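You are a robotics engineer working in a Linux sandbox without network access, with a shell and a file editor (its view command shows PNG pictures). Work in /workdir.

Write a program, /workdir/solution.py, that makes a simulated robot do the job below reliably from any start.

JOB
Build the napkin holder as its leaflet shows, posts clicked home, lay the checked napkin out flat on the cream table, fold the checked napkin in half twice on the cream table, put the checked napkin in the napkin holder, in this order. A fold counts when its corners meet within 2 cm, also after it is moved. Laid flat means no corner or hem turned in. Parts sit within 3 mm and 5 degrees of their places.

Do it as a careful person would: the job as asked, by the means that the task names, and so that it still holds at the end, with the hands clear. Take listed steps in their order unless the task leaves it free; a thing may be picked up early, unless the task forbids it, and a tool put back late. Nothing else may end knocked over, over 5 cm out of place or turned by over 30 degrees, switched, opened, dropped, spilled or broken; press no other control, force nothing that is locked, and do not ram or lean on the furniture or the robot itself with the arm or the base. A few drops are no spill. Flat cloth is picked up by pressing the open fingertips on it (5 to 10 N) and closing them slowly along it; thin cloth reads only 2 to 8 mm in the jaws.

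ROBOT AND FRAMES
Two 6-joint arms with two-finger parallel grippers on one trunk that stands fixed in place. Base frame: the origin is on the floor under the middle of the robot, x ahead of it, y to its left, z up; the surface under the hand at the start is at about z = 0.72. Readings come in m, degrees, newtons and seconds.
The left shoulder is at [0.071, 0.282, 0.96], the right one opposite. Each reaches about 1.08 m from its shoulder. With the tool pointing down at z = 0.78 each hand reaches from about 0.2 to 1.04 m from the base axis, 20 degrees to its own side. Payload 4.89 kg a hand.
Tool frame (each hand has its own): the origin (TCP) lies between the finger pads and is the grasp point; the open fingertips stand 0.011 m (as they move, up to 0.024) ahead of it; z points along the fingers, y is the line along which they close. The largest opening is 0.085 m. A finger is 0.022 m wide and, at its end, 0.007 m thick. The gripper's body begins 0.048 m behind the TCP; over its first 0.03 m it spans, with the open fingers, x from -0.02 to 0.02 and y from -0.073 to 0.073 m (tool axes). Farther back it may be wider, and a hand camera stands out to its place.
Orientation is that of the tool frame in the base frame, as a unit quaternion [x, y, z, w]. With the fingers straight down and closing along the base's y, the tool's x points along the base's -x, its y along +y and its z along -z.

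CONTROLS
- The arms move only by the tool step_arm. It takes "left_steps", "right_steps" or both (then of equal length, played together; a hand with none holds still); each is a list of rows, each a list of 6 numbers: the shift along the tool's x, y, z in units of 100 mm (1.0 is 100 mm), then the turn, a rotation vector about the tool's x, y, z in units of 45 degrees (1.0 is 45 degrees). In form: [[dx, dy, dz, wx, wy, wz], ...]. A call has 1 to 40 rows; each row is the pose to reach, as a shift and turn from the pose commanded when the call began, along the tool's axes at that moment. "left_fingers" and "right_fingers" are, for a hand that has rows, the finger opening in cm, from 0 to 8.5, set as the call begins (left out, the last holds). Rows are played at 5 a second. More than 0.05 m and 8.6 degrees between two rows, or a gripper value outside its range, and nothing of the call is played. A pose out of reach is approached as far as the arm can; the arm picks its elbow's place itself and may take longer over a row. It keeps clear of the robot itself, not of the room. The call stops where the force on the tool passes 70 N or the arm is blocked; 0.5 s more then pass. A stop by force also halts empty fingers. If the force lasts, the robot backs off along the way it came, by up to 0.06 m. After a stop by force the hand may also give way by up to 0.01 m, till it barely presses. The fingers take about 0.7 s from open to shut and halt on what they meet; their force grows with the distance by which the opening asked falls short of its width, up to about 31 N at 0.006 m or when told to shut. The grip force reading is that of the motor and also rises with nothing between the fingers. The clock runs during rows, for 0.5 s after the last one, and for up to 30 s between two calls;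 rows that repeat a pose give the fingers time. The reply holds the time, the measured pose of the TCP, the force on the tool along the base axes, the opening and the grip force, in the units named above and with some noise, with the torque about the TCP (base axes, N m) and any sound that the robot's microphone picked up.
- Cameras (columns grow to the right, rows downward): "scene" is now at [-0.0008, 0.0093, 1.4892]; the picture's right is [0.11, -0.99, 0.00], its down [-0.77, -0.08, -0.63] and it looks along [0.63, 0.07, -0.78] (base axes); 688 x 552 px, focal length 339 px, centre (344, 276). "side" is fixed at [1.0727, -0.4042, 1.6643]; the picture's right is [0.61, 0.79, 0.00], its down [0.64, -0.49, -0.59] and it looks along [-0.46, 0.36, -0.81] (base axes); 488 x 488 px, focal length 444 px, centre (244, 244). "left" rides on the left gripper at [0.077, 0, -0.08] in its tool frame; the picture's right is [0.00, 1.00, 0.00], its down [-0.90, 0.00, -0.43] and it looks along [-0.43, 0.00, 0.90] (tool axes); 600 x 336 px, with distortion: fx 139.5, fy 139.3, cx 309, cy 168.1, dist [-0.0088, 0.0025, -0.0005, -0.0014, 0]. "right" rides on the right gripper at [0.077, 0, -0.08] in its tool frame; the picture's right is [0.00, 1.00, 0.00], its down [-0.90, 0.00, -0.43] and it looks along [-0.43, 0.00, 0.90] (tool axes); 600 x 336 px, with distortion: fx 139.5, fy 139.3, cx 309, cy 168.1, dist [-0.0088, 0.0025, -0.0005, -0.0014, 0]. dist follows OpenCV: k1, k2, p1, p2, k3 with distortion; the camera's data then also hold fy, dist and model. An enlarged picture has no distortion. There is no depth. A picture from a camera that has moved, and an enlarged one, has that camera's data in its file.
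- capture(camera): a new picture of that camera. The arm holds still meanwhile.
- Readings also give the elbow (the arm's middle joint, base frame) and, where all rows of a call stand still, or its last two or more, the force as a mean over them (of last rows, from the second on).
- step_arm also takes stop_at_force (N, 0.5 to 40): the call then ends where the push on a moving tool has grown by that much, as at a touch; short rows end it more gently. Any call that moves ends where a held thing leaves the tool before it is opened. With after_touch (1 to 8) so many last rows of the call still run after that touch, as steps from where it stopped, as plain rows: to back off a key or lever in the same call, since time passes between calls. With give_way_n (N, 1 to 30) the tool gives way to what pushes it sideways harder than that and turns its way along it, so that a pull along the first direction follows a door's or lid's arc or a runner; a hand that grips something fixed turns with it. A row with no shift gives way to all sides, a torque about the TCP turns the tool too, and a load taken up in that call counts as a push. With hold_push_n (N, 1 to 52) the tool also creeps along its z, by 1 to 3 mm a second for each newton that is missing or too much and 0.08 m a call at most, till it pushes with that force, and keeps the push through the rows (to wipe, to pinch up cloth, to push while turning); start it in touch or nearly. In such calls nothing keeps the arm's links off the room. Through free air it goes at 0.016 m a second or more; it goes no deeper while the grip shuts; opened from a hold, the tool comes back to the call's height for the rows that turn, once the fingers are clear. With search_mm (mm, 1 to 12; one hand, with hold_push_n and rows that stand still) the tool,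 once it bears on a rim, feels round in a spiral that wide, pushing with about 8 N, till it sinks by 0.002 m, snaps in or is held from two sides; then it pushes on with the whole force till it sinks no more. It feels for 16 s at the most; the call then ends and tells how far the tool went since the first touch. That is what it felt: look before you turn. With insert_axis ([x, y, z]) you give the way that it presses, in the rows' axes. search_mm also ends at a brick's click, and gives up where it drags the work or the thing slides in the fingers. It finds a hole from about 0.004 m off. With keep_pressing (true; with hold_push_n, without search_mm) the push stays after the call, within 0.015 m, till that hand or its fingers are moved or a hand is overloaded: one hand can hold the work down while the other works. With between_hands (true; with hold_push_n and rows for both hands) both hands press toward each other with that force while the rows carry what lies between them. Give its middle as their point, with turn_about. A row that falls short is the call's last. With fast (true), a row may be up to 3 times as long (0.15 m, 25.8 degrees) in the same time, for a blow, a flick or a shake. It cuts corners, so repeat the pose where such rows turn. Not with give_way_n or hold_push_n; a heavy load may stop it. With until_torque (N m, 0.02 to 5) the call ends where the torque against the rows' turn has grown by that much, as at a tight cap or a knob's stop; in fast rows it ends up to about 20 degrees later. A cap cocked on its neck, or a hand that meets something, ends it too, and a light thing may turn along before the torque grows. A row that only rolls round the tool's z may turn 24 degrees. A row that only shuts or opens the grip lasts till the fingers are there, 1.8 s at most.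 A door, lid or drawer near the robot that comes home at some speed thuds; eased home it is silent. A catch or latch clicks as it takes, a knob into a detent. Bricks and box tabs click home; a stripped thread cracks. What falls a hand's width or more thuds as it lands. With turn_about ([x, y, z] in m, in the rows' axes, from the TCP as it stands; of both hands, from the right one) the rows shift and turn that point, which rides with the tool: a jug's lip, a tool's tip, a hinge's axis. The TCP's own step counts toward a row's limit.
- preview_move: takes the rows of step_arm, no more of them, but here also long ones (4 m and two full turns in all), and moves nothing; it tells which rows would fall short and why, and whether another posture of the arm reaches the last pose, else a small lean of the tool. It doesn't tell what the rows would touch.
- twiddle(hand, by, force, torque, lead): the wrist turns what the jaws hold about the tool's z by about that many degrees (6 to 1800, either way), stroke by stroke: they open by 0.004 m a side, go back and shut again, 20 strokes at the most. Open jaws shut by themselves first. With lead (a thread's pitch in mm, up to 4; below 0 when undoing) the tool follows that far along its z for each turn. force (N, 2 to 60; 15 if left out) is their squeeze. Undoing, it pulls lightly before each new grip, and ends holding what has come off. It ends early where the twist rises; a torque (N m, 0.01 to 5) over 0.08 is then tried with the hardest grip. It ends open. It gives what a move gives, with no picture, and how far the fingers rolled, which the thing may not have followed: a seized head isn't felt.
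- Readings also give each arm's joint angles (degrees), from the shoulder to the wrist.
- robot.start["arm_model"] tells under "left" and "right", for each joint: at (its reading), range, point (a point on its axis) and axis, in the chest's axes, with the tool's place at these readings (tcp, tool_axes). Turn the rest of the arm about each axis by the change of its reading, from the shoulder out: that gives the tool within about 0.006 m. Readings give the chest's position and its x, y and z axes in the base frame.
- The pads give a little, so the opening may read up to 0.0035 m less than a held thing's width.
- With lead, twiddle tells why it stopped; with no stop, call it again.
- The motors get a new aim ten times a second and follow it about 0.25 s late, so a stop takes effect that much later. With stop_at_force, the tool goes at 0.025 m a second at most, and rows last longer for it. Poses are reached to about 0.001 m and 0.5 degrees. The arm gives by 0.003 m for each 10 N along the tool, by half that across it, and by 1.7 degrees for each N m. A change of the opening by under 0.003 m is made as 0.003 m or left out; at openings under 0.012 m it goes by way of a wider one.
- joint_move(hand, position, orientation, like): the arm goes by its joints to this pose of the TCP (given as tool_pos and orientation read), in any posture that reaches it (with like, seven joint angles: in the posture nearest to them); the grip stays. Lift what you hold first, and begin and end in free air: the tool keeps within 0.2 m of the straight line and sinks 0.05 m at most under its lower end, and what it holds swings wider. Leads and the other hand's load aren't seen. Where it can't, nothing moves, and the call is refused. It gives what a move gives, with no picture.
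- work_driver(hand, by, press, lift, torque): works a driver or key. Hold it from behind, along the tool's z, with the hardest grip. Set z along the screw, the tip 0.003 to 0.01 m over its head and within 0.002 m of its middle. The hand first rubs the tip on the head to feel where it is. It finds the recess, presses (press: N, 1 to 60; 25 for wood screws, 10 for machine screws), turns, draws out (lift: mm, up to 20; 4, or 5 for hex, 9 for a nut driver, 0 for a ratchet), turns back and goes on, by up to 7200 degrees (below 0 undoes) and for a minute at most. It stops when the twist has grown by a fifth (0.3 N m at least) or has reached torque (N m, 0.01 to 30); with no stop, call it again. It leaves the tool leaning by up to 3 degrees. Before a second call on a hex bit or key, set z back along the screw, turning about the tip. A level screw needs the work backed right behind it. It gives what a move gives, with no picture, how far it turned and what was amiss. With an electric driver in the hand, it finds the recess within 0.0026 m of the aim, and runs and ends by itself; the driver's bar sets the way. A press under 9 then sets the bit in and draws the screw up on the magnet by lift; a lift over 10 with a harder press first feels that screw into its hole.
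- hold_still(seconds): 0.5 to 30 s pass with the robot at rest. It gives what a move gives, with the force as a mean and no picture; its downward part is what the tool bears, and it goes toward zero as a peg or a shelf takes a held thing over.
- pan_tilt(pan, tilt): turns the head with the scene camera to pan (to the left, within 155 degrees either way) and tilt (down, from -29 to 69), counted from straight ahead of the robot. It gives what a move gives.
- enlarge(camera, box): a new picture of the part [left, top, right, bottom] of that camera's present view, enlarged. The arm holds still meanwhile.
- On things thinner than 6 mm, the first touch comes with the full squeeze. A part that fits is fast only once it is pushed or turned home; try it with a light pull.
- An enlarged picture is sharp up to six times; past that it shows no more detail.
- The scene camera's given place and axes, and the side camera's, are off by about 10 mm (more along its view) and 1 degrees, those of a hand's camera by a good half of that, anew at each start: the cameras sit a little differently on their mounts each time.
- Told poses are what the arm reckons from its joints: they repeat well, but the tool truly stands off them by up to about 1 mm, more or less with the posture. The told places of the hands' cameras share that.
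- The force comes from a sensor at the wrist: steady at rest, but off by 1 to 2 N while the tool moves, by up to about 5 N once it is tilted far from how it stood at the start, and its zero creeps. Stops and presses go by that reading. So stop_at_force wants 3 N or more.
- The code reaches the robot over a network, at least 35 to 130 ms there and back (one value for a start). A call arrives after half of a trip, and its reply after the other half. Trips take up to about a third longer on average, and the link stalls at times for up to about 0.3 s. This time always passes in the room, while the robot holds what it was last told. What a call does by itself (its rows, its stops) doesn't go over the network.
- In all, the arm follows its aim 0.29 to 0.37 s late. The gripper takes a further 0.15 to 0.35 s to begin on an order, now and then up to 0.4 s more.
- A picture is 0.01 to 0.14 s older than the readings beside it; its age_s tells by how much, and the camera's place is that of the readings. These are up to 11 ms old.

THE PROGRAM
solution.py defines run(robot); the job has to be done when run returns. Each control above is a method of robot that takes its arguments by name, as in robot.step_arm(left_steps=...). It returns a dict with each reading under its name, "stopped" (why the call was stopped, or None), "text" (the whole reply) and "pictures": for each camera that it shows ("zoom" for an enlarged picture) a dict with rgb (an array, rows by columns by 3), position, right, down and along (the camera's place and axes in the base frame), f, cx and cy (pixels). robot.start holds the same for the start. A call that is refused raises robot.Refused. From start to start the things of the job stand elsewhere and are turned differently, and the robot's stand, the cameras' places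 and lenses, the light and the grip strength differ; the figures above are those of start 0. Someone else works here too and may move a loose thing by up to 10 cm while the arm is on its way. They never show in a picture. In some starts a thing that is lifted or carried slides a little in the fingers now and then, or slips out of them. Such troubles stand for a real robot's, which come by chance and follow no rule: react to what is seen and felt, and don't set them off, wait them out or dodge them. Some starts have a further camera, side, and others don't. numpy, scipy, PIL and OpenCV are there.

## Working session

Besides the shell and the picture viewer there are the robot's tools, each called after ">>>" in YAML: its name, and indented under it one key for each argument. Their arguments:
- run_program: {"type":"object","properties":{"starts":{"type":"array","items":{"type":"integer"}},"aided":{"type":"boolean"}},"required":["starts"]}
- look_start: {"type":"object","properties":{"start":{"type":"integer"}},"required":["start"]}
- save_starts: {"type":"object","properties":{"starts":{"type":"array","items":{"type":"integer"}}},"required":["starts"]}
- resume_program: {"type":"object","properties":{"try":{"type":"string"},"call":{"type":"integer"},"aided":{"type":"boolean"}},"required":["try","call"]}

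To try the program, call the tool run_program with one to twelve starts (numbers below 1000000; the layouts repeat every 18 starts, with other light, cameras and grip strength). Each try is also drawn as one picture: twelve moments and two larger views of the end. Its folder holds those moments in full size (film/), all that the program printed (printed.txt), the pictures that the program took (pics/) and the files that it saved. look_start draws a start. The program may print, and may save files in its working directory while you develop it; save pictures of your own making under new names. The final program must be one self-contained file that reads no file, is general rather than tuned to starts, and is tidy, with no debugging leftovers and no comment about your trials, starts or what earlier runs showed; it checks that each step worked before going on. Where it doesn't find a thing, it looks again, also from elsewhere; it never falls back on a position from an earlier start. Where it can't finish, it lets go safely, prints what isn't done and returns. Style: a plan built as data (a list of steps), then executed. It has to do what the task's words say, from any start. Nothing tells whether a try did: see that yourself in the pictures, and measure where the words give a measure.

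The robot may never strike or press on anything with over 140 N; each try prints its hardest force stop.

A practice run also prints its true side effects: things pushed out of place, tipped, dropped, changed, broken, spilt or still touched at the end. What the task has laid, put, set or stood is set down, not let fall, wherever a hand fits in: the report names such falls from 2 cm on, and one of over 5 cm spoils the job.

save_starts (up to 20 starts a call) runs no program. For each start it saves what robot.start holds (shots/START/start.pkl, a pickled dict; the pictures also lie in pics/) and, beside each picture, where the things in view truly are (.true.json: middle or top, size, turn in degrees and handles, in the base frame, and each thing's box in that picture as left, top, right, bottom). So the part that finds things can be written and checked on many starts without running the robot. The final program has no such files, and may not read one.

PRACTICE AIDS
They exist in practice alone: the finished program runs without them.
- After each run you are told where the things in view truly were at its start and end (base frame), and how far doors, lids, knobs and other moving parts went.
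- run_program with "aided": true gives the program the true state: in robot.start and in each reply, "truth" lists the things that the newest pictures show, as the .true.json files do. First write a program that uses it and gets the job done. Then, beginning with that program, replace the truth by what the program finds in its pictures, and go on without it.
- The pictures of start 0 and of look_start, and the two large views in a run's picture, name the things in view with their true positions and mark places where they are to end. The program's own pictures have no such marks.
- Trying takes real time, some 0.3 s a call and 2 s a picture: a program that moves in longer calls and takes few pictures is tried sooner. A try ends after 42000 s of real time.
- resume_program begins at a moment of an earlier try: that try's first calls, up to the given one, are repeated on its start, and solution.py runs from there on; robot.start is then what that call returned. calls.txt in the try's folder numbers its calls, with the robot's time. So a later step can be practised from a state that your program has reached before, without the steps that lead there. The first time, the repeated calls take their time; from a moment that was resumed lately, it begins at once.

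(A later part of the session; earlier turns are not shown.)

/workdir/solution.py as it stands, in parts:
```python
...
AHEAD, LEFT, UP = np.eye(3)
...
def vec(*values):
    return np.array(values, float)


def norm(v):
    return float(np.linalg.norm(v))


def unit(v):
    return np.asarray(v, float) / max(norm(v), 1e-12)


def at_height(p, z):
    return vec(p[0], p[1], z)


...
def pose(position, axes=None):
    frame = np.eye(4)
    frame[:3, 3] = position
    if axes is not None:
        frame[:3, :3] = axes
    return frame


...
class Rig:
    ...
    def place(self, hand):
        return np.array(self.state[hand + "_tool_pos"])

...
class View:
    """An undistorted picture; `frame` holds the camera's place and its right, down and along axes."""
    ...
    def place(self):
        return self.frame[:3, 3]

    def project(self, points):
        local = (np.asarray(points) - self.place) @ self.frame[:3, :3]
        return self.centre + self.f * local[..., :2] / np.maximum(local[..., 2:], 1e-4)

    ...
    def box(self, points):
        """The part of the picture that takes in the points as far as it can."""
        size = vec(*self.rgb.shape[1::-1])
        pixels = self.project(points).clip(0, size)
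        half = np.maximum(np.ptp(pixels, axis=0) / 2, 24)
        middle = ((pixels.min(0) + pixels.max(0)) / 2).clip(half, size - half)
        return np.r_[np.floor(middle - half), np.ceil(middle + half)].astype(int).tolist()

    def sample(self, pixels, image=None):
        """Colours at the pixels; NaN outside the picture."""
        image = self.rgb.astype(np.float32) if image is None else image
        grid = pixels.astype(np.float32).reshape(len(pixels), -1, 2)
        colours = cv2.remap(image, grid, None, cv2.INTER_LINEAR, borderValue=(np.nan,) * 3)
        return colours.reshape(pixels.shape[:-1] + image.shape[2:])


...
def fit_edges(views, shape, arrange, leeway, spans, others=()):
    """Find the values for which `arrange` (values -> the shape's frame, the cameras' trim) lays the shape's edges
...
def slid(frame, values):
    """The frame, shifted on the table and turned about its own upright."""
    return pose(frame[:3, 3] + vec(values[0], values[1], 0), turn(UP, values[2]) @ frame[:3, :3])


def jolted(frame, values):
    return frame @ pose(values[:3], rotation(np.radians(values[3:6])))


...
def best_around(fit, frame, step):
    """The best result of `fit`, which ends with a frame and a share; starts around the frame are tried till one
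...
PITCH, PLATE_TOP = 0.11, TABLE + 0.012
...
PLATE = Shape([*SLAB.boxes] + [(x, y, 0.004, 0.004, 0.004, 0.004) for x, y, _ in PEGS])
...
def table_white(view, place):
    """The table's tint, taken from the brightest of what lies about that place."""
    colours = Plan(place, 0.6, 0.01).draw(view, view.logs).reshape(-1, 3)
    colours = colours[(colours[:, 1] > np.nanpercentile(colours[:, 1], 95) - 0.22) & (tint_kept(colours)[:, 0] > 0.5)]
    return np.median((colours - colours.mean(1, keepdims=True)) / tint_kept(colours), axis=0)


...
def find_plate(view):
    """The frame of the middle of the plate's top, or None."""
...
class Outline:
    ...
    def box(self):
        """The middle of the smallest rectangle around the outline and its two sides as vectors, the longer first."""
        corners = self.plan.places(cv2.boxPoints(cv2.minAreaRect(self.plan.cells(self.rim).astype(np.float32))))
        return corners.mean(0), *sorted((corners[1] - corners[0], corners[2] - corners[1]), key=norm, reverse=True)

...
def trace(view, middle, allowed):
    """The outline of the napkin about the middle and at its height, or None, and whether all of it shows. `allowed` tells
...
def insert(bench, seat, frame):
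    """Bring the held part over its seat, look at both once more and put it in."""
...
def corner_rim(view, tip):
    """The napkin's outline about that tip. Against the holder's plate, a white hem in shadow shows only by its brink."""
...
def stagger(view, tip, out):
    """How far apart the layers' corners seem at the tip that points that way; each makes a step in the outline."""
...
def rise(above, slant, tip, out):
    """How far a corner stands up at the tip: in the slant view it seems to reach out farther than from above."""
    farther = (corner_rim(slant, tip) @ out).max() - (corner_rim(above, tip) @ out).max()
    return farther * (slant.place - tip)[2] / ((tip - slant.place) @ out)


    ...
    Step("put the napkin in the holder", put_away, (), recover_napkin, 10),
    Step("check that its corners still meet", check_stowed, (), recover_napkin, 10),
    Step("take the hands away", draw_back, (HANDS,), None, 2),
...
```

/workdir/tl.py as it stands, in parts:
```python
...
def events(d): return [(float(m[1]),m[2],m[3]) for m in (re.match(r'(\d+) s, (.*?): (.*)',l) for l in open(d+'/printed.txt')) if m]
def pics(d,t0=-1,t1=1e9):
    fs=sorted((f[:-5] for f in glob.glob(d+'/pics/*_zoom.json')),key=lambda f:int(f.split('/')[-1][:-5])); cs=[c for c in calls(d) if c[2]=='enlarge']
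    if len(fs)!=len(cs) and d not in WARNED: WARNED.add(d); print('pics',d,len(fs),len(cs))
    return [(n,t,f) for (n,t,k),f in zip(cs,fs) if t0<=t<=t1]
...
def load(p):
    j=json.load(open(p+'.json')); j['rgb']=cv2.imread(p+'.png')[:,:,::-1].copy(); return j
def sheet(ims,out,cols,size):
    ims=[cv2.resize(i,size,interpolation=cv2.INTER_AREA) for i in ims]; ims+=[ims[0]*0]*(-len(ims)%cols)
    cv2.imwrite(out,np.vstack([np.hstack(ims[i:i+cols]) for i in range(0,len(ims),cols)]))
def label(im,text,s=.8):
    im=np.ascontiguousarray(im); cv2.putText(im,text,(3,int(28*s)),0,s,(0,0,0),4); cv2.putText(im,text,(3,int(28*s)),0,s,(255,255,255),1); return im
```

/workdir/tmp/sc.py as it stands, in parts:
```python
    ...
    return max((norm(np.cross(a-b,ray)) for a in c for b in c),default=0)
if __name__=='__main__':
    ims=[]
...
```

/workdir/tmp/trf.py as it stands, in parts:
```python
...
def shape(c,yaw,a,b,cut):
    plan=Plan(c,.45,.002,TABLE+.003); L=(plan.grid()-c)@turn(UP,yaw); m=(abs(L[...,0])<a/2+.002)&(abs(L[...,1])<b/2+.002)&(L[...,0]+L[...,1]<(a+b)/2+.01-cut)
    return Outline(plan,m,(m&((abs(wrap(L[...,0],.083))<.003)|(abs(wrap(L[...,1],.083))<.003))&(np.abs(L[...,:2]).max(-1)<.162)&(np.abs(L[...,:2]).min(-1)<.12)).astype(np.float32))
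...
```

```bash
cd /workdir; cat src/room.py; cat tl.py; sed -n 1,246p src/core.py | grep -n "" | sed -n 120,246p | cut -d: -f2-
```

```text
# ---------------------------------------------------------------- a place for the napkin

def bare_cells(view, plan):
    """Where the view shows smooth table or the napkin."""
    maps = colour_maps(view)
    grain = np.hypot(*np.gradient(cv2.GaussianBlur(view.logs[..., 1], (0, 0), 0.8)))
    napkin = ndimage.binary_opening(plan.draw(view, maps["napkin"]) > 0.5, iterations=2)
    glare = view.rgb.min(2) > 175
    smooth = plan.draw(view, np.maximum(maps["table"], glare) * ramp(grain, 0.05, 0.025)) > 0.5
    return ndimage.binary_opening(smooth | ndimage.binary_dilation(napkin, iterations=10), np.ones((13, 13)))


def survey(bench):
    """Find how far the things behind the holder reach; tells how far the holder can slide to the right."""
    holder = bench.holder[:3, 3]
    plan = Plan(holder, 0.9, 0.005)
    places = plan.grid()
    free = on_holder(bench, places, 0.035)
    for y in (-0.35, 0, 0.4):
        view = look_down(bench, at_height(holder + LEFT * y, TABLE), 0.5)
        free |= bare_cells(view, plan)
        dbg(view, 'map')
    taken = ~ndimage.binary_closing(free, iterations=3) & (inside(bench.table, places) > 0.04)
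    taken = places[ndimage.binary_opening(taken, np.ones((5, 5)))] - holder
    behind = taken[(taken[:, 0] > 0.12) & (taken[:, 0] < 0.26) & (np.abs(taken[:, 1]) < 0.45)] + holder
    if len(behind):
        bench.back, bench.back_end = max(bench.back, behind[:, 0].min()), behind[:, 1].max() + 0.02
    beside = taken[(np.abs(taken[:, 0]) < 0.1) & (taken[:, 1] < 0)]
    return min(0.45, -beside[:, 1].max(initial=-1) - SLAB.half[0] - 0.02)


def leeway(points, blocks):
    """How far the points on the table stay from the blocks."""
    return room_around(np.c_[points[:, :2], np.full(len(points), TABLE + 0.01), np.zeros(len(points))], blocks)


def clearance(bench, points, blocks):
    """How far the points on the table stay from its edge and from the blocks."""
    return min(inside(bench.table, points).min(), leeway(points, blocks))


def rim_of(middle, along, length, width):
    """Points round a rectangle whose length lies along that way."""
    spots = np.array([(a, b) for a in (-0.5, 0, 0.5) for b in (-0.5, 0, 0.5)])
    return middle + spots @ (along * length, np.cross(UP, along) * width)


def strain(bench, spot):
    """How awkward it is for the arms to work on a napkin that is spread out about the spot."""
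    total = (max(0, spot[0] + 0.24 - bench.table[:, 0].max()) / 0.03) ** 2
    for hand, side in SIDES.items():
        near, far = (norm(at_height(spot + vec(x, side * SIDE / 2, 0) - bench.rig.arms[hand].root, 0))
                     for x in (-SIDE / 2, SIDE / 2))
        total += (max(0, far - 0.8) / 0.1) ** 2 + (max(0, 0.45 - near) / 0.07) ** 2
    return total + (max(0, 0.57 - spot[0]) / 0.06) ** 2 + (max(0, abs(spot[1]) - 0.05) / 0.12) ** 2


def choose_spot(bench):
    """Choose a free spot for the napkin that both hands reach, and a berth for the holder to the right of it."""
    bench.heap = None
    check_holder(bench)
    run, holder, blocks = survey(bench), bench.holder[:3, 3], bench.fixtures()[1:]

    def cost(spot):
        shift = max(0, holder[1] - spot[1] + 0.43)
        spare = clearance(bench, rim_of(spot, AHEAD, SIDE, SIDE + 0.08), blocks)
        if spare < 0.01 or shift > run + 0.07:
            return np.inf
        return strain(bench, spot) + shift + 20 * max(0, shift - run) + 40 * max(0, 0.035 - spare)

    bench.spot = min(Plan(holder, 0.6, 0.015).grid().reshape(-1, 3), key=cost)
    if cost(bench.spot) == np.inf:
        raise Trouble("there is no room on the table for the napkin")
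    shift = np.clip(holder[1] - bench.spot[1] + 0.43, 0, run)
    bench.berth = holder - LEFT * shift - AHEAD * min(0.03, shift / 4)
    note('room', bench.spot, 'run', run, 'shift', shift, 'back', bench.back, bench.back_end, 'holder', holder)


def clear_spot(bench):
    check_holder(bench)
    shift = at_height(np.minimum(bench.berth - bench.holder[:3, 3], 0), 0)
    if shift[1] < -0.025:
        bench.seen = None
        pull_holder(bench, RIGHT_SLAT, shift)
"""helpers for tidy runs: pictures by time"""
import glob,json,re,os,cv2,numpy as np
def calls(d): return [(int(a),float(t),n) for a,t,_,n in (l.split() for l in open(d+'/calls.txt'))]
def events(d): return [(float(m[1]),m[2],m[3]) for m in (re.match(r'(\d+) s, (.*?): (.*)',l) for l in open(d+'/printed.txt')) if m]
def pics(d,t0=-1,t1=1e9):
    fs=sorted((f[:-5] for f in glob.glob(d+'/pics/*_zoom.json')),key=lambda f:int(f.split('/')[-1][:-5])); cs=[c for c in calls(d) if c[2]=='enlarge']
    if len(fs)!=len(cs) and d not in WARNED: WARNED.add(d); print('pics',d,len(fs),len(cs))
    return [(n,t,f) for (n,t,k),f in zip(cs,fs) if t0<=t<=t1]
WARNED=set()
def load(p):
    j=json.load(open(p+'.json')); j['rgb']=cv2.imread(p+'.png')[:,:,::-1].copy(); return j
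def sheet(ims,out,cols,size):
    ims=[cv2.resize(i,size,interpolation=cv2.INTER_AREA) for i in ims]; ims+=[ims[0]*0]*(-len(ims)%cols)
    cv2.imwrite(out,np.vstack([np.hstack(ims[i:i+cols]) for i in range(0,len(ims),cols)]))
def label(im,text,s=.8):
    im=np.ascontiguousarray(im); cv2.putText(im,text,(3,int(28*s)),0,s,(0,0,0),4); cv2.putText(im,text,(3,int(28*s)),0,s,(255,255,255),1); return im
        x, z = frame[:3, 0] * self.mirror, frame[:3, 2] * self.mirror
        centre = (frame[:3, 3] - self.root) * self.mirror - z * self.hand
        if np.hypot(*centre[:2]) < self.side + 0.05:
            return None
        pan = heading(centre) - np.degrees(np.arcsin(self.side / np.hypot(*centre[:2])))
        out, across = direction(pan), direction(pan + 90)
        link = unit(np.cross(z, across))
        end = centre - link * self.wrist - across * self.side
        bend = (end @ end - self.upper ** 2 - self.fore ** 2) / (2 * self.upper * self.fore)
        if abs(bend) >= 1:
            return None
        elbow = np.arccos(bend)
        lift = np.arctan2(end @ out, end[2]) - np.arctan2(self.fore * np.sin(elbow), self.upper + self.fore * bend)
        pitch = np.degrees(lift + elbow) - wrap(np.degrees(np.arctan2(link @ out, link[2])) - 90)
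        roll = np.degrees(np.arctan2(np.cross(x, link) @ z, -x @ link))
        angles = vec(pan, np.degrees(lift), np.degrees(elbow), pitch, np.degrees(np.arccos(z @ across)), roll)
        knee = self.upper * (out * np.sin(lift) + UP * np.cos(lift))
        places = np.array([across * self.side, knee, end, end + across * self.side, centre])
        return angles, places * self.mirror + self.root

    def margin(self, frame):
        """Degrees left to the nearest joint limit or singular posture; below 0 if out of reach."""
        solution = self.solve(frame)
        if solution is None:
            return -90.0
        q = solution[0]
        return float(min((q - self.limits[:, 0]).min(), (self.limits[:, 1] - q).min(),
                         q[2] - 10, q[4] - 20, 160 - q[4]))

    def yaw(self, frame):
        """The tool's yaw, counted so that a straight change of it keeps the last joint in range."""
        yaw = swing_and_yaw(frame[:3, :3])[1]
        solution = self.solve(frame)
        rough = heading(frame[:3, 3] - self.root) if solution is None else \
            (solution[0][0] - solution[0][5]) * self.mirror[1]
        return rough + wrap(yaw - rough)

    def line(self, begin, end):
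        """The pose as a function of the share of the way, and the turn in degrees."""
        swings = [swing_and_yaw(f[:3, :3])[0] for f in (begin, end)]
        yaws = [self.yaw(f) for f in (begin, end)]

        def between(s):
            axes = rotation(swings[0] + s * (swings[1] - swings[0])) @ facing(yaws[0] + s * (yaws[1] - yaws[0]))
            return pose(begin[:3, 3] + s * (end[:3, 3] - begin[:3, 3]), axes)

        stops = [between(s)[:3, :3] for s in np.linspace(0, 1, 5)]
        return between, 4 * max(np.degrees(Rotation.from_matrix(a.T @ b).magnitude())
                                for a, b in zip(stops, stops[1:]))


class Rig:
    """The robot's calls, in poses of the base frame."""

    def __init__(self, robot):
        self.robot = robot
        self.state, self.snaps = dict(robot.start), 0
        self.arms = {hand: Arm(hand, robot.start) for hand in HANDS}

    def call(self, name, **arguments):
        reply = getattr(self.robot, name)(**arguments)
        self.state.update(reply)
        self.snaps += bool(re.search(r"heard:.*(snap|click)", reply["text"]))
        return reply

    def tool(self, hand):
        return pose(self.state[hand + "_tool_pos"], Rotation.from_quat(self.state[hand + "_orientation"]).as_matrix())

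    def place(self, hand):
        return np.array(self.state[hand + "_tool_pos"])

    def force(self, hand):
        return np.array(self.state[hand + "_ft_force"])

    def opening(self, hand):
        return self.state[hand + "_opening"]

    def rows(self, paths, speed):
        """Cut the hands' paths, which have equally many stops, into rows that they play together."""
        rows = {hand: [] for hand in paths}
        last = {hand: self.tool(hand) for hand in paths}
        for stops in zip(*paths.values()):
            goal = dict(zip(paths, stops))
            lines = {hand: self.arms[hand].line(last[hand], goal[hand]) for hand in paths}
            count = max(max(norm(goal[h][:3, 3] - last[h][:3, 3]) * 5 / speed, lines[h][1] / 8.2) for h in paths)
            count = max(1, int(np.ceil(count - 0.02)))
            for hand in paths:
                rows[hand] += [lines[hand][0](k / count) for k in range(1, count + 1)]
            last = goal
        return rows

    def follow(self, paths, speed=0.24, fingers=None, rest=0, **options):
        """Move along straight pieces at `speed` (m/s); `fingers` is an opening in m."""
        rows = self.rows(paths, speed)
        rows = {hand: frames + frames[-1:] * rest for hand, frames in rows.items()}
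        origin, count = {hand: self.tool(hand) for hand in paths}, max(map(len, rows.values()))
        for first in range(0, count, 40):
            arguments = dict(options)
            for hand, frames in rows.items():
                steps = [np.linalg.inv(origin[hand]) @ frame for frame in frames[first:first + 40]]
                arguments[hand + "_steps"] = [
                    np.r_[s[:3, 3] * 10, Rotation.from_matrix(s[:3, :3]).as_rotvec() * 4 / np.pi].tolist()
                    for s in steps]
                origin[hand] = origin[hand] @ steps[-1]
                if fingers is not None:
                    arguments[hand + "_fingers"] = 100 * float(fingers)
            reply = self.call("step_arm", **arguments)
            # Cloth that only brushes off a finger ends a call too; the opening tells afterwards what is still held.
            parted = re.search(r"row (\d+).*left the tool", reply["stopped"] or "")
            if parted and count > 1:
                return self.follow({hand: frames[first + int(parted[1]) - 1:] for hand, frames in rows.items()}, speed, fingers, **options)
            if reply["stopped"]:
                break
        return reply

    def move(self, hand, *stops, **options):
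        return self.follow({hand: stops}, **options)

    def nudge(self, hand, shift, **options):
        return self.move(hand, shifted(self.tool(hand), shift), **options)

    def stay(self, hands, rows=2, fingers=None, **options):
        for hand in [hands] if isinstance(hands, str) else hands:
            options[hand + "_steps"] = [[0.0] * 6] * rows
            if fingers is not None:
                options[hand + "_fingers"] = 100 * float(fingers)
        return self.call("step_arm", **options)
```

```bash
cd /workdir; cat src/eye.py; grep -n "trim" src/*.py | grep -v "^src/e[0-9]" | grep -v "^src/[mx][0-9]" | head -30; sed -n '/^def get_bearings/,/^def /p' src/build.py src/bench.py; sed -n '/^def calibrate/,/^def /p' src/*.py | head -60; ls runs/092* | head -20
```

```text
# ---------------------------------------------------------------- pictures

class View:
    """An undistorted picture; `frame` holds the camera's place and its right, down and along axes."""

    def __init__(self, picture, trim=np.eye(4), white=None):
        self.rgb, self.white = picture["rgb"], white
        self.told = camera_frame(picture)
        self.frame = self.told @ trim
        self.f, self.centre = picture["f"], vec(picture["cx"], picture["cy"]) - 0.5
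        self.logs = np.log(cv2.GaussianBlur(self.rgb.astype(np.float32), (0, 0), 0.7) + 12)
        self.fingers = []

    @property
    def place(self):
        return self.frame[:3, 3]

    def project(self, points):
        local = (np.asarray(points) - self.place) @ self.frame[:3, :3]
        return self.centre + self.f * local[..., :2] / np.maximum(local[..., 2:], 1e-4)

    def scale(self, points):
        """Pixels to the metre at these points."""
        return self.f / np.maximum((points - self.place) @ self.frame[:3, 2], 0.02)

    def box(self, points):
        """The part of the picture that takes in the points as far as it can."""
        size = vec(*self.rgb.shape[1::-1])
        pixels = self.project(points).clip(0, size)
        half = np.maximum(np.ptp(pixels, axis=0) / 2, 24)
        middle = ((pixels.min(0) + pixels.max(0)) / 2).clip(half, size - half)
        return np.r_[np.floor(middle - half), np.ceil(middle + half)].astype(int).tolist()

    def sample(self, pixels, image=None):
        """Colours at the pixels; NaN outside the picture."""
        image = self.rgb.astype(np.float32) if image is None else image
        grid = pixels.astype(np.float32).reshape(len(pixels), -1, 2)
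        colours = cv2.remap(image, grid, None, cv2.INTER_LINEAR, borderValue=(np.nan,) * 3)
        return colours.reshape(pixels.shape[:-1] + image.shape[2:])


def camera_frame(picture):
    axes = np.column_stack([picture["right"], picture["down"], picture["along"]])
    return pose(picture["position"], Rotation.from_matrix(axes).as_matrix())


class Eye:
    """The camera on one hand; `trim` corrects its told place and `white` is the table's tint in it."""

    def __init__(self, rig, hand):
        self.rig, self.hand = rig, hand
        self.lens = View(rig.robot.start["pictures"][hand])
        self.mount = np.linalg.inv(rig.tool(hand)) @ self.lens.told
        self.trim, self.white = np.eye(4), None

    def look(self, points=None):
        """An enlarged picture of the points, or else the whole view."""
        tool = self.rig.tool(self.hand)
        self.lens.frame = tool @ self.mount @ self.trim
        box = [0, 0, *self.lens.rgb.shape[1::-1]] if points is None else self.lens.box(points)
        picture = self.rig.call("enlarge", camera=self.hand, box=box)["pictures"]["zoom"]
        # The camera's place is reckoned from the tool's reading, so that the two can't disagree.
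        place = self.rig.place(self.hand) + camera_frame(picture)[:3, :3] @ self.mount[:3, :3].T @ self.mount[:3, 3]
        view = View({**picture, "position": place}, self.trim, self.white)
        view.fingers = [(fingers_shape(round(self.rig.opening(self.hand), 3)), tool)]
        if self.white is None:
            view.white = self.white = table_white(view, view.place)
        return view

    def aim(self, target, distance, axes, slope=0.2):
        """The tool pose with these axes whose camera sees the target, at that slope towards the fingers."""
        return pose(target - axes @ (unit((-slope, 0, 1)) * distance + self.mount[:3, 3]), axes)


def head_view(rig, place):
    """An enlarged picture of that place from the robot's head."""
    rig.call("pan_tilt", pan=heading(place), tilt=50)
    whole = View(rig.call("capture", camera="scene")["pictures"]["scene"])
    view = View(rig.call("enlarge", camera="scene", box=whole.box(area(place, 0.12, 0)))["pictures"]["zoom"])
    view.white = table_white(view, place)
    return view
src/build.py:41:    trim, holder, share = best_around(fit, bench.holder, 0.018)
src/build.py:44:    eye.trim, bench.holder = trim, holder
src/dev.py:53:    pickle.dump(dict(truth=t, table=bench.table, holder=bench.holder, spot=bench.spot, trail=bench.trail, back=(bench.back, bench.back_end), middle=None if napkin is None else napkin.middle, call=bench.rig.n, fitted=list(bench.fitted), eyes={h: (e.mount, e.trim, e.white, e.lens.f, e.lens.centre) for h, e in bench.eyes.items()}, more={k: v for k, v in vars(bench).items() if k not in ('rig', 'eyes', 'fitted', 'loose', 'load', 'rounds', 'seen')}), open(f'd{DBG:03d}_state.pk', 'wb'))
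src/eye.py:8:    def __init__(self, picture, trim=np.eye(4), white=None):
src/eye.py:11:        self.frame = self.told @ trim
src/eye.py:50:    """The camera on one hand; `trim` corrects its told place and `white` is the table's tint in it."""
src/eye.py:56:        self.trim, self.white = np.eye(4), None
src/eye.py:61:        self.lens.frame = tool @ self.mount @ self.trim
src/eye.py:66:        view = View({**picture, "position": place}, self.trim, self.white)
src/fit.py:72:    """Find the values for which `arrange` (values -> the shape's frame, the cameras' trim) lays the shape's edges
src/fit.py:76:        frame, trim = arrange(values)
src/fit.py:78:            view.frame = view.frame if trim is None else view.told @ trim
src/rs.py:13:            e = bench.eyes[h]; e.mount, e.trim, e.white, e.lens.f, e.lens.centre = s['eyes'][h]
src/rs.py:19:                bench.eyes[l.split()[2]].trim = jolted(np.eye(4), np.array(l.split('[')[1].split(']')[0].split(), float) / 1000)
def get_bearings(bench):
    rig = bench.rig
    rig.follow({hand: [shifted(rig.tool(hand), UP * max(0, 1.1 - rig.place(hand)[2]))] for hand in HANDS})
    locate_plate(bench)
    bench.back = bench.holder[0, 3] + SLAB.half[0] + 0.02
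    for hand in HANDS:
        calibrate(bench, hand)
    bench.view("right", area(bench.holder[:3, 3] + vec(-0.08, 0.05, 0), 0.01), 0.55)
    view = bench.eyes["right"].look()
    bench.table = find_table(view, bench.holder)
    plan = Plan(bench.holder[:3, 3], 0.7, 0.005, TABLE + 0.02)
    heap = plan.places(np.argwhere(ndimage.binary_opening(plan.draw(view, colour_maps(view)["napkin"]) > 0.5)))
    heap = heap[inside(bench.table, heap) > 0]
    if len(heap):
        bench.napkin = at_height((heap.min(0) + heap.max(0)) / 2, TABLE)
        bench.heap = block(bench.napkin, np.ptp(heap, axis=0) / 2 + (0, 0, 0.07))
    note('table', bench.table, 'heap', bench.heap and (bench.heap[0][:3, 3], bench.heap[1]))
    take_stock(bench)


def track_holder(bench, views, span=0.006, held=()):
def calibrate(bench, hand):
    """Work out how the hand's camera really sits, from several views of the plate."""
    eye, views, middle = bench.eyes[hand], [], bench.holder[:3, 3]
    out, eye.white = heading(middle - bench.rig.arms[hand].root), None
    for yaw, distance in ((80, 0.36), (0, 0.42), (-80, 0.36), (0, 0.27)):
        if bench.viewpoint(hand, middle, distance, out + yaw) is not None:
            views.append(bench.view(hand, area(middle, 0.17, 0.02), distance, out + yaw))
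    if len(views) < 3:
        raise Trouble(f"the {hand} camera can't get near the base")

    def fit(guess):
        values, share = fit_edges(views, PLATE, lambda v: (slid(guess, v[6:]), jolted(np.eye(4), v)),
                                  [0.005] * 3 + [0.7] * 3 + [0.01, 0.01, 2],
                                  (0.02, 0.016, 0.012, 0.008, 0.005, 0.003, 0.002, 0.001, 0.001))
        note('calib', hand, len(views), values * 1000, share)
        return jolted(np.eye(4), values), slid(guess, values[6:]), share

    trim, holder, share = best_around(fit, bench.holder, 0.018)
    if share < 0.65:
        raise Trouble(f"the {hand} camera's views of the base disagree")
    eye.trim, bench.holder = trim, holder


def get_bearings(bench):
runs/092_start168:
calls.txt
film
film.png
pics
printed.txt
solution.py

runs/092_start169:
calls.txt
film
film.png
pics
printed.txt
solution.py

runs/092_start170:
calls.txt
film
film.png
```

```bash
cd /workdir; cat runs/092_start168/pics/$(ls runs/092_start168/pics | grep zoom.json | head -1); echo; head -30 runs/092_start168/calls.txt | tr '\n' ';'; echo; cat src/outline.py; sed -n '/^def best_around/,/^def /p;/^def locate_plate/,/^def /p' src/build.py src/fit.py src/find.py; cat tmp/sc3.py
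```

```text
{"position": [0.409, -0.2008, 1.2658], "right": [0.0034, 1.0, -0.0012], "down": [0.8144, -0.002, 0.5802], "along": [0.5802, -0.003, -0.8144], "f": 136.5, "cx": 303.0, "cy": 165.6, "age_s": 0.045}
1 1.1 s step_arm;2 4.5 s step_arm;3 6.2 s step_arm;4 6.3 s enlarge;5 9.8 s step_arm;6 14.4 s step_arm;7 14.5 s enlarge;8 17.3 s step_arm;9 17.4 s enlarge;10 20.1 s step_arm;11 20.1 s enlarge;12 22.8 s step_arm;13 22.9 s enlarge;14 28.7 s step_arm;15 32.8 s step_arm;16 32.8 s enlarge;17 35.5 s step_arm;18 35.6 s enlarge;19 38.3 s step_arm;20 38.4 s enlarge;21 41.0 s step_arm;22 41.1 s enlarge;23 43.4 s step_arm;24 43.5 s enlarge;25 43.6 s enlarge;26 45.3 s step_arm;27 45.4 s enlarge;28 46.9 s step_arm;29 47.0 s enlarge;30 50.7 s step_arm;


# ---------------------------------------------------------------- the napkin's outline

SIDE, CHECK, BLUR = 0.331, 0.083, 0.0035
Tip = collections.namedtuple("Tip", "place out angle")


class Outline:
    """The napkin as it lies, seen from above: `mask` and `shade` are maps on the plan."""

    def __init__(self, plan, mask, shade):
        rim = plan.outline(mask, 1.0)
        along = np.cumsum(np.linalg.norm(rim - np.roll(rim, 1, 0), axis=1))
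        self.rim = np.column_stack([np.interp(np.arange(along[0], along[-1], 0.002), along, v) for v in rim.T])
        self.plan, self.mask, self.shade = plan, mask, shade
        self.stripes = mask & (cv2.morphologyEx(shade, cv2.MORPH_TOPHAT, np.ones((7, 7))) > 0.25)
        self.middle = plan.places(np.argwhere(mask).mean(0))
        self.share = mask.sum() * plan.cell ** 2 / SIDE ** 2
        self.depths = (ndimage.distance_transform_edt(mask) - ndimage.distance_transform_edt(~mask)) * plan.cell

    def depth(self, points):
        """How far the points lie inside the outline."""
        return ndimage.map_coordinates(self.depths, self.plan.cells(np.atleast_2d(points)).T, order=1, mode="nearest")

    def edge(self, point, way):
        """Where the cloth ends on the way from the point."""
        ray = point + np.outer(np.arange(0, SIDE, 0.001), unit(way))
        return ray[np.argmax(self.depth(ray) < 0)] - unit(way) * BLUR

    def paleness(self, way):
        """How much paler than the cloth behind it the hem on that side is."""
        across = np.cross(UP, way)
        hem = np.array([self.edge(self.middle + across * np.ptp(self.rim @ across) * k, way) for k in np.linspace(-0.4, 0.4, 25)])
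        outer, inner = (ndimage.map_coordinates(self.shade, self.plan.cells(hem - way * depth).T, order=1) for depth in (0.003, 0.02))
        return np.median(outer) - np.median(inner)

    def tip(self, way):
        """The outline's farthest point that way, the way in which it points and its angle."""
        place, cloth = self.rim[np.argmax(self.rim @ way)], self.plan.places(np.argwhere(self.mask))
        near = cloth[np.linalg.norm(cloth - place, axis=1) < 0.06]
        out = unit(place - near.mean(0))
        return Tip(place - out * BLUR, out, len(near) * self.plan.cell ** 2 / (np.pi * 0.06 ** 2) * 360)

    def top_corner(self, tip):
        """The top layer's corner: that tip, unless two stripes that cross one check from it show it to lie farther in."""
        places = Plan(tip.place, 0.07, 0.002, tip.place[2]).grid().reshape(-1, 3)
        places = places[(np.linalg.norm(places - tip.place, axis=1) < 0.07) & (self.depth(places) > -0.018)]
        stripes, run, fits = ndimage.gaussian_filter(self.stripes.astype(float), 1.5), np.arange(0.012, 0.145, 0.004), []
        for angle, skew in itertools.product(range(-27, 28, 3), (-4, -2, 0, 2, 4)):
            a, b = (direction(heading(-tip.out) + angle + side * (45 + skew)) for side in (1, -1))
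            lines = places[:, None, None] + np.array([CHECK * a + np.outer(run, b), CHECK * b + np.outer(run, a)])
            found = ndimage.map_coordinates(stripes, np.moveaxis(self.plan.cells(lines), -1, 0), order=1).mean(2)
            scores = np.sqrt(found.prod(1)) - 2.5 * np.linalg.norm(places - tip.place, axis=1)
            fits.append((scores.max(), Tip(places[scores.argmax()] + unit(a + b) * BLUR, -unit(a + b), 90 + 2 * skew)))
        score, corner = max(fits, key=lambda fit: fit[0])
        return corner if score > 0.3 and norm(corner.place - tip.place) > 0.02 and self.depth(corner.place)[0] > 0.01 else tip

    def band(self, angle):
        """The middle of the napkin along that heading if its hems ran across it, and how well the stripes agree."""
        normal = direction(angle)
        rim = (self.rim - self.middle) @ normal
        stripes = (self.plan.places(np.argwhere(self.stripes)) - self.middle) @ normal
        spare = (SIDE - np.ptp(rim)) / 2
        middles = (rim.max() + rim.min()) / 2 + np.linspace(-1, 1, 41) * max(spare, 0)

        def near(values, line):
            return np.exp(-((values - middles[:, None] - line) / 0.005) ** 2).sum(1)

        scores = sum(near(stripes, k * CHECK) for k in (-1, 0, 1)) + sum(near(rim, k * SIDE / 2) for k in (-1, 1))
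        return scores.max() * ramp(spare, -0.02, -0.003), angle, middles[scores.argmax()]

    def corners(self):
        """Where the four corners would be, in turn, if nothing were turned in."""
        first = max(self.band(angle) for angle in np.arange(0, 180, 1.5))
        first = max(self.band(first[1] + angle) for angle in np.arange(-1, 1.1, 0.5))
        second = max(self.band(first[1] + 90 + angle) for angle in np.arange(-8, 8.1, 0.5))
        normals = np.array([direction(first[1]), direction(second[1]), UP])
        return np.array([self.middle + np.linalg.solve(normals, (first[2] + a * SIDE / 2, second[2] + b * SIDE / 2, 0))
                         for a, b in ((1, 1), (-1, 1), (-1, -1), (1, -1))])

    def gaps(self):
        """Points along the hems' proper places, corners first, as (distance from the cloth, point, way out)."""
        centre, found = self.corners.mean(0), []
        for share, (corner, following) in itertools.product(np.arange(8) / 8, zip(self.corners, np.roll(self.corners, -1, 0))):
            point = corner + share * (following - corner)
            out = unit((corner + following) / 2 - centre) if share else unit(corner - centre)
            nearest = self.rim[np.linalg.norm(self.rim - point, axis=1).argmin()]
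            found.append((-self.depth(point)[0], point, unit(out * 0.008 + point - nearest)))
        return found

    def bluntness(self):
        """How far each corner falls short of the place where the two hems beside it would meet."""
        steps, meetings = np.arange(0.055, 0.16, 0.01), []
        for k, corner in enumerate(self.corners):
            lines = [(UP, 0)]
            for along in (unit(self.corners[k - 1] - corner), unit(self.corners[k - 3] - corner)):
                out = np.cross(UP, along) * np.sign(np.cross(UP, along) @ (corner - self.middle))
                hem = np.array([self.edge(corner + along * step - out * 0.06, out) for step in steps])
                slope, offset = np.polyfit(steps, (hem - corner) @ out, 1)
                lines.append((out - along * slope, offset))
            meetings.append(corner + np.linalg.solve(*zip(*lines)))
        return -self.depth(meetings)

    def tips(self):
        return [self.tip(unit(corner - self.corners.mean(0))) for corner in self.corners]

    def flat(self):
        """Does the whole square show, with no corner or hem turned in?"""
        if self.share < 0.945 or max(gap for gap, _, _ in self.gaps()) > 0.02:
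            return False
        tips = [tip.place for tip in self.tips()]
        return self.bluntness().max() < 0.007 and min(norm(tips[k] - tips[k - 1]) for k in range(4)) > SIDE - 0.025

    def box(self):
        """The middle of the smallest rectangle around the outline and its two sides as vectors, the longer first."""
        corners = self.plan.places(cv2.boxPoints(cv2.minAreaRect(self.plan.cells(self.rim).astype(np.float32))))
        return corners.mean(0), *sorted((corners[1] - corners[0], corners[2] - corners[1]), key=norm, reverse=True)

    def measures(self, length, width):
        """Is it a rectangle of that size?"""
        _, long, short = self.box()
        return (all(-0.02 < excess < 0.016 for excess in (norm(long) - length, norm(short) - width))
                and self.share * SIDE ** 2 > 0.85 * norm(long) * norm(short))


def blueness(view, points):
    """How much bluer than the table the points look; NaN where they are out of the picture or behind the fingers."""
    red, _, blue = untinted(view)
    rays = (points - view.place) @ view.fingers[0][1][:3, :3]
    return np.where(-rays[..., 0] < 0.65 * rays[..., 2], view.sample(view.project(points), blue - red), np.nan)


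def trace(view, middle, allowed):
    """The outline of the napkin about the middle and at its height, or None, and whether all of it shows. `allowed` tells
    at which points it may lie."""
    plan = Plan(middle, 0.45, 0.002, middle[2] + 0.003)
    places = plan.grid()
    blue, red = blueness(view, places), np.nan_to_num(plan.draw(view, view.logs[..., 0]))
    shown, pale = np.isfinite(blue), red > np.percentile(view.logs[..., 0], 90) - 0.65
    # The stripes are hardly bluer than the plate, but far paler.
    blue = np.where(shown & allowed(places) & (pale | (blue > 0.42)), blue, 0)
    core = ndimage.binary_opening(blue > 0.42, iterations=2)
    labels, count = ndimage.label(ndimage.binary_dilation(core, iterations=5))
    if not count:
        return None, False
    near = labels == 1 + ndimage.sum(core, labels, range(1, count + 1)).argmax()
    mask = ndimage.binary_fill_holes(ndimage.binary_closing(near & (blue > 0.15), iterations=2))
    mask = ndimage.binary_opening(mask)
    if mask.sum() * plan.cell ** 2 < 0.004:
        return None, False
    return Outline(plan, mask, red), bool(ndimage.binary_erosion(shown, iterations=3)[mask].all())
def locate_plate(bench):
    """Search the table for the plate from high above."""
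    bench.take_over("right")
    for y, tilt in ((-0.2, 10), (-0.35, 25), (0.0, 25), (-0.3, -10), (-0.6, 10), (0.1, 0)):
        bench.travel("right", pose(vec(0.5, y, 1.2), facing(0, tilt)), fingers=0.085)
        view = bench.eyes["right"].look()
        view.white = table_white(view, view.place)
        holder = find_plate(view)
        if holder is not None:
            known = np.eye(4) if bench.holder is None else bench.holder
            bench.holder = nearest_alike(holder, known, SYMMETRIES[POST])
            return
    raise Trouble("the base does not show")


def nearest_alike(frame, model, symmetries):
def best_around(fit, frame, step):
    """The best result of `fit`, which ends with a frame and a share; starts around the frame are tried till one
    matches well."""
    results = []
    for x, y in sorted(itertools.product((0, 1, -1), repeat=2), key=norm):
        results.append(fit(shifted(frame, vec(x, y, 0) * step)))
        if results[-1][-1] > 0.8:
            break
    return max(results, key=lambda result: result[-1] - 0.05 * norm((result[-2] - frame)[:2, 3]) / step)


PITCH, PLATE_TOP = 0.11, TABLE + 0.012
PEGS = [vec(a, b, 0) * PITCH for a, b in ((1, 1), (-1, 1), (-1, -1), (1, -1))]
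SLAB = Shape([(0, 0, -0.006, 0.127, 0.127, 0.006)])
PLATE = Shape([*SLAB.boxes] + [(x, y, 0.004, 0.004, 0.004, 0.004) for x, y, _ in PEGS])
POST = Shape([(0, 0, -0.018, 0.015, 0.015, 0.006), (0, 0, 0.006, 0.008, 0.008, 0.018)]
             + [(a * 0.01075, b * 0.01075, 0.006, 0.00425, 0.00425, 0.018) for a in (-1, 1) for b in (-1, 1)])
SLAT = Shape([(0, 0, 0, 0.1015, 0.006, 0.016)])


def tip_reach(opening):
import sys; sys.path.insert(0,'tmp')
from sc import *
for f in sorted(glob.glob('runs/091*/t*_loose2.pkl')):
    m=pickle.load(open(f[:-1],'rb')); c=m['corners']; v=mk(f); tip=at_height(m['tip'],TABLE+.004); mid=held_line(m['tools'])[0]; h=unit(held_line(m['tools'])[1]); h*=np.sign(h@(tip-mid)); u=np.cross(UP,h); u*=np.sign(u@(tip-mid)); out=unit(u+h)
    old=tip; tip=mid+S.HALF*(h/2+u)+UP*.004; v.white=table_white(v,tip); t0=tip
    plan,*_,dyed=S.close_up(v,tip); rim=plan.places(np.argwhere(dyed)); tip=rim[np.argmax(rim@out)]
    e=S.stagger(v,tip,out); print(f[14:23],f'true {1000*max(norm(a-b) for a in c for b in c):.0f} est {1000*e:.0f}',(1000*(t0-old)[:2]).round(),(1000*(tip-t0)[:2]).round())
```

```bash
cd /workdir; cat > tmp/hc.py <<'E'
import sys,pickle,time; sys.path.insert(0,'.')
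import solution as S, tl
from solution import *
def calib(d):
    ps=tl.pics(d,0,70); V=[View(tl.load(p)) for _,_,p in ps]
    k=0
    while V[k].f<150: k+=1
    v=V[k-1]; v.white=table_white(v,v.place); holder=find_plate(v); out={}
    groups=[]; j=k
    ts=[t for _,t,_ in ps]
    # split at the largest time gap among next 8
    n=k+3+int(ts[k+4]-ts[k+3]>ts[k+3]-ts[k+2])
    e=next(i for i in range(n,len(V)) if V[i].f<150)-1
    for hand,views in (('left',V[k:n]),('right',V[n:e])):
        w=table_white(views[0],views[0].place)
        for x in views: x.white=w
        def fit(guess):
            values, share = fit_edges(views, PLATE, lambda v: (slid(guess, v[6:]), jolted(np.eye(4), v)),[0.005] * 3 + [0.7] * 3 + [0.01, 0.01, 2],(0.02, 0.016, 0.012, 0.008, 0.005, 0.003, 0.002, 0.001, 0.001))
            return jolted(np.eye(4), values), slid(guess, values[6:]), share
        trim,holder,share=best_around(fit,holder,.018); out[hand]=(trim,w); print(d,hand,len(views),round(share,2),(trim[:3,3]*1000).round(1),flush=True)
    return out
for s in sys.argv[1:]:
    d=f'runs/092_start{s}'; pickle.dump(calib(d),open(f'tmp/trim{s}.pk','wb'))
E
export OMP_NUM_THREADS=1 OPENBLAS_NUM_THREADS=1; time (timeout 100 python3 tmp/hc.py 168 169 170 172 173 & timeout 100 python3 tmp/hc.py 174 175 177 178 179; wait); grep -n "HANDS" src/core.py | head -2; ls runs/092_start168/pics | tail -3
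```

```text
runs/092_start174 left 4 0.93 [-0.1  1.5  7.6]
runs/092_start174 right 4 0.94 [-1.9  6.1 -1. ]
runs/092_start168 left 4 0.95 [ 2.3 -1.  -4.3]
runs/092_start168 right 4 0.94 [-1.3 -5.   7. ]
runs/092_start175 left 4 0.95 [3.6 2.4 1.8]
runs/092_start169 left 4 0.89 [-1.5  1.7 -6.7]
runs/092_start175 right 4 0.96 [ 0.5 -0.1 -4. ]
runs/092_start169 right 4 0.92 [-1.6 -3.4 -2.1]
runs/092_start177 left 4 0.93 [-0.6 -1.5 -4.3]
runs/092_start177 right 4 0.91 [-5.7 -2.2  4.8]
runs/092_start170 left 4 0.94 [ 4.2 -2.7 -4.1]
runs/092_start170 right 4 0.95 [  0.9   1.  -11.2]
runs/092_start178 left 4 0.95 [-5.4  2.7 -5.7]
runs/092_start172 left 4 0.89 [ 4.  -0.2 10.9]
runs/092_start178 right 4 0.92 [-0.6 -1.1  1.3]
runs/092_start172 right 4 0.91 [ 5.4  3.9 -1. ]
runs/092_start179 left 4 0.92 [-2.8  7.6 -0.2]
runs/092_start179 right 4 0.95 [ 0.5  0.2 -3.9]
runs/092_start173 left 4 0.91 [2.1 2.1 7.8]
runs/092_start173 right 4 0.87 [ 0.5  6.1 -0.3]
13:HANDS = ("left", "right")
33:    return HANDS[hand == "left"]
949_zoom.png
975_zoom.json
975_zoom.png
real	0m2.966s
user	0m4.856s
sys	0m0.421s
```

```bash
cd /workdir; cat > tmp/hc2.py <<'E'
import sys,pickle,time; sys.path.insert(0,'.')
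import solution as S, tl
from solution import *
def cases():
  for s in (168,169,170,172,173,174,175,177,178,179):
    d=f'runs/092_start{s}'; T=pickle.load(open(f'tmp/trim{s}.pk','rb')); ev=tl.events(d)
    for i,(t,n,r) in enumerate(ev):
        if 'still meet' in n and ('mm' in r or 'done' in r):
            ps=tl.pics(d,ev[i-1][0]-.5,t+1)[-3:]; V=[]
            for _,_,p in ps:
                j=tl.load(p); v=View(j); w=table_white(v,v.place)
                h='right' if len(V)<2 else min(T,key=lambda h:norm(np.diff(T[h][1]-w))-.02*(h=='right'))
                v=View(j,*T[h]); v.hand=h; v.fingers=[(None,pose(v.place,np.diag([0,0,-1.])))]; V.append(v)
            see,above,slant=V
            def hit(v):
                ray=v.frame[:3,:3]@np.r_[(vec(*v.rgb.shape[1::-1])/2-v.centre)/v.f,1]; return v.place+ray*(PLATE_TOP+.003-v.place[2])/ray[2]
            nap,_=trace(see,at_height(hit(see),PLATE_TOP),lambda p:np.ones(p.shape[:-1],bool))
            m,a,b=nap.box(); c=hit(above); out=unit(unit(a)*np.sign(a@(c-m))+unit(b)*np.sign(b@(c-m))); tip=nap.tip(out).place
            yield s,t,re.sub(r'\D','',r) or 'ok',above,slant,tip,out,nap
if __name__=='__main__':
  ims=[]
  for s,t,r,above,slant,tip,out,nap in cases():
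    x=(stagger(above,tip,out),rise(above,slant,tip,out),stagger(slant,tip,out))
    print(s,t,r,slant.hand,'above %.0f rise %.0f slant %.0f'%tuple(1000*np.array(x)),'-> %.0f'%(1000*max(np.hypot(x[0],1.4*x[1]),x[2])),flush=True)
    pair=[]
    for v in (above,slant):
        side=np.cross(UP,out); g=np.linspace(-.045,.045,300); P=tip+(-g[:,None,None]-.015)*out-g[None,:,None]*side
        im=np.nan_to_num(v.sample(v.project(P))).clip(0,255).astype(np.uint8)[:,:,::-1].copy()
        for q in corner_rim(v,tip)[::4]: cv2.circle(im,(int((.045-(q-tip)@side)/.0003),int((.03-(q-tip)@out)/.0003)),0,(0,0,255))
        pair.append(im)
    ims.append(tl.label(np.hstack(pair),f'{s}@{t:.0f} {r}: a%.0f r%.0f s%.0f'%tuple(1000*np.array(x))))
  tl.sheet(ims,'tmp/hc.png',3,(600,300))
E
time python3 tmp/hc2.py
```

```text
168 1734.0 26 right above 11 rise 18 slant 1 -> 28
168 2507.0 28 right above 24 rise 11 slant 0 -> 28
168 3898.0 28 right above 18 rise 5 slant 29 -> 29
168 4481.0 ok right above 15 rise 3 slant 0 -> 16
169 956.0 24 right above 5 rise 17 slant 1 -> 25
169 4806.0 21 right above 8 rise 13 slant 0 -> 20
170 2311.0 21 right above 1 rise 8 slant 21 -> 21
172 6964.0 39 right above 12 rise 14 slant 20 -> 23
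173 1301.0 56 left above 57 rise -6 slant 0 -> 57
173 2418.0 19 left above 6 rise 4 slant 1 -> 8
173 3722.0 25 left above 25 rise -4 slant 1 -> 25
173 4598.0 ok left above 1 rise 1 slant 13 -> 13
174 1240.0 ok left above 0 rise -11 slant 0 -> 15
177 2531.0 31 right above 27 rise 11 slant 14 -> 31
177 3196.0 ok left above 1 rise 9 slant 1 -> 12
178 2267.0 ok right above 8 rise 7 slant 0 -> 12
179 1407.0 32 right above 26 rise 2 slant 12 -> 27
real	0m5.884s
user	0m5.855s
sys	0m0.360s
```

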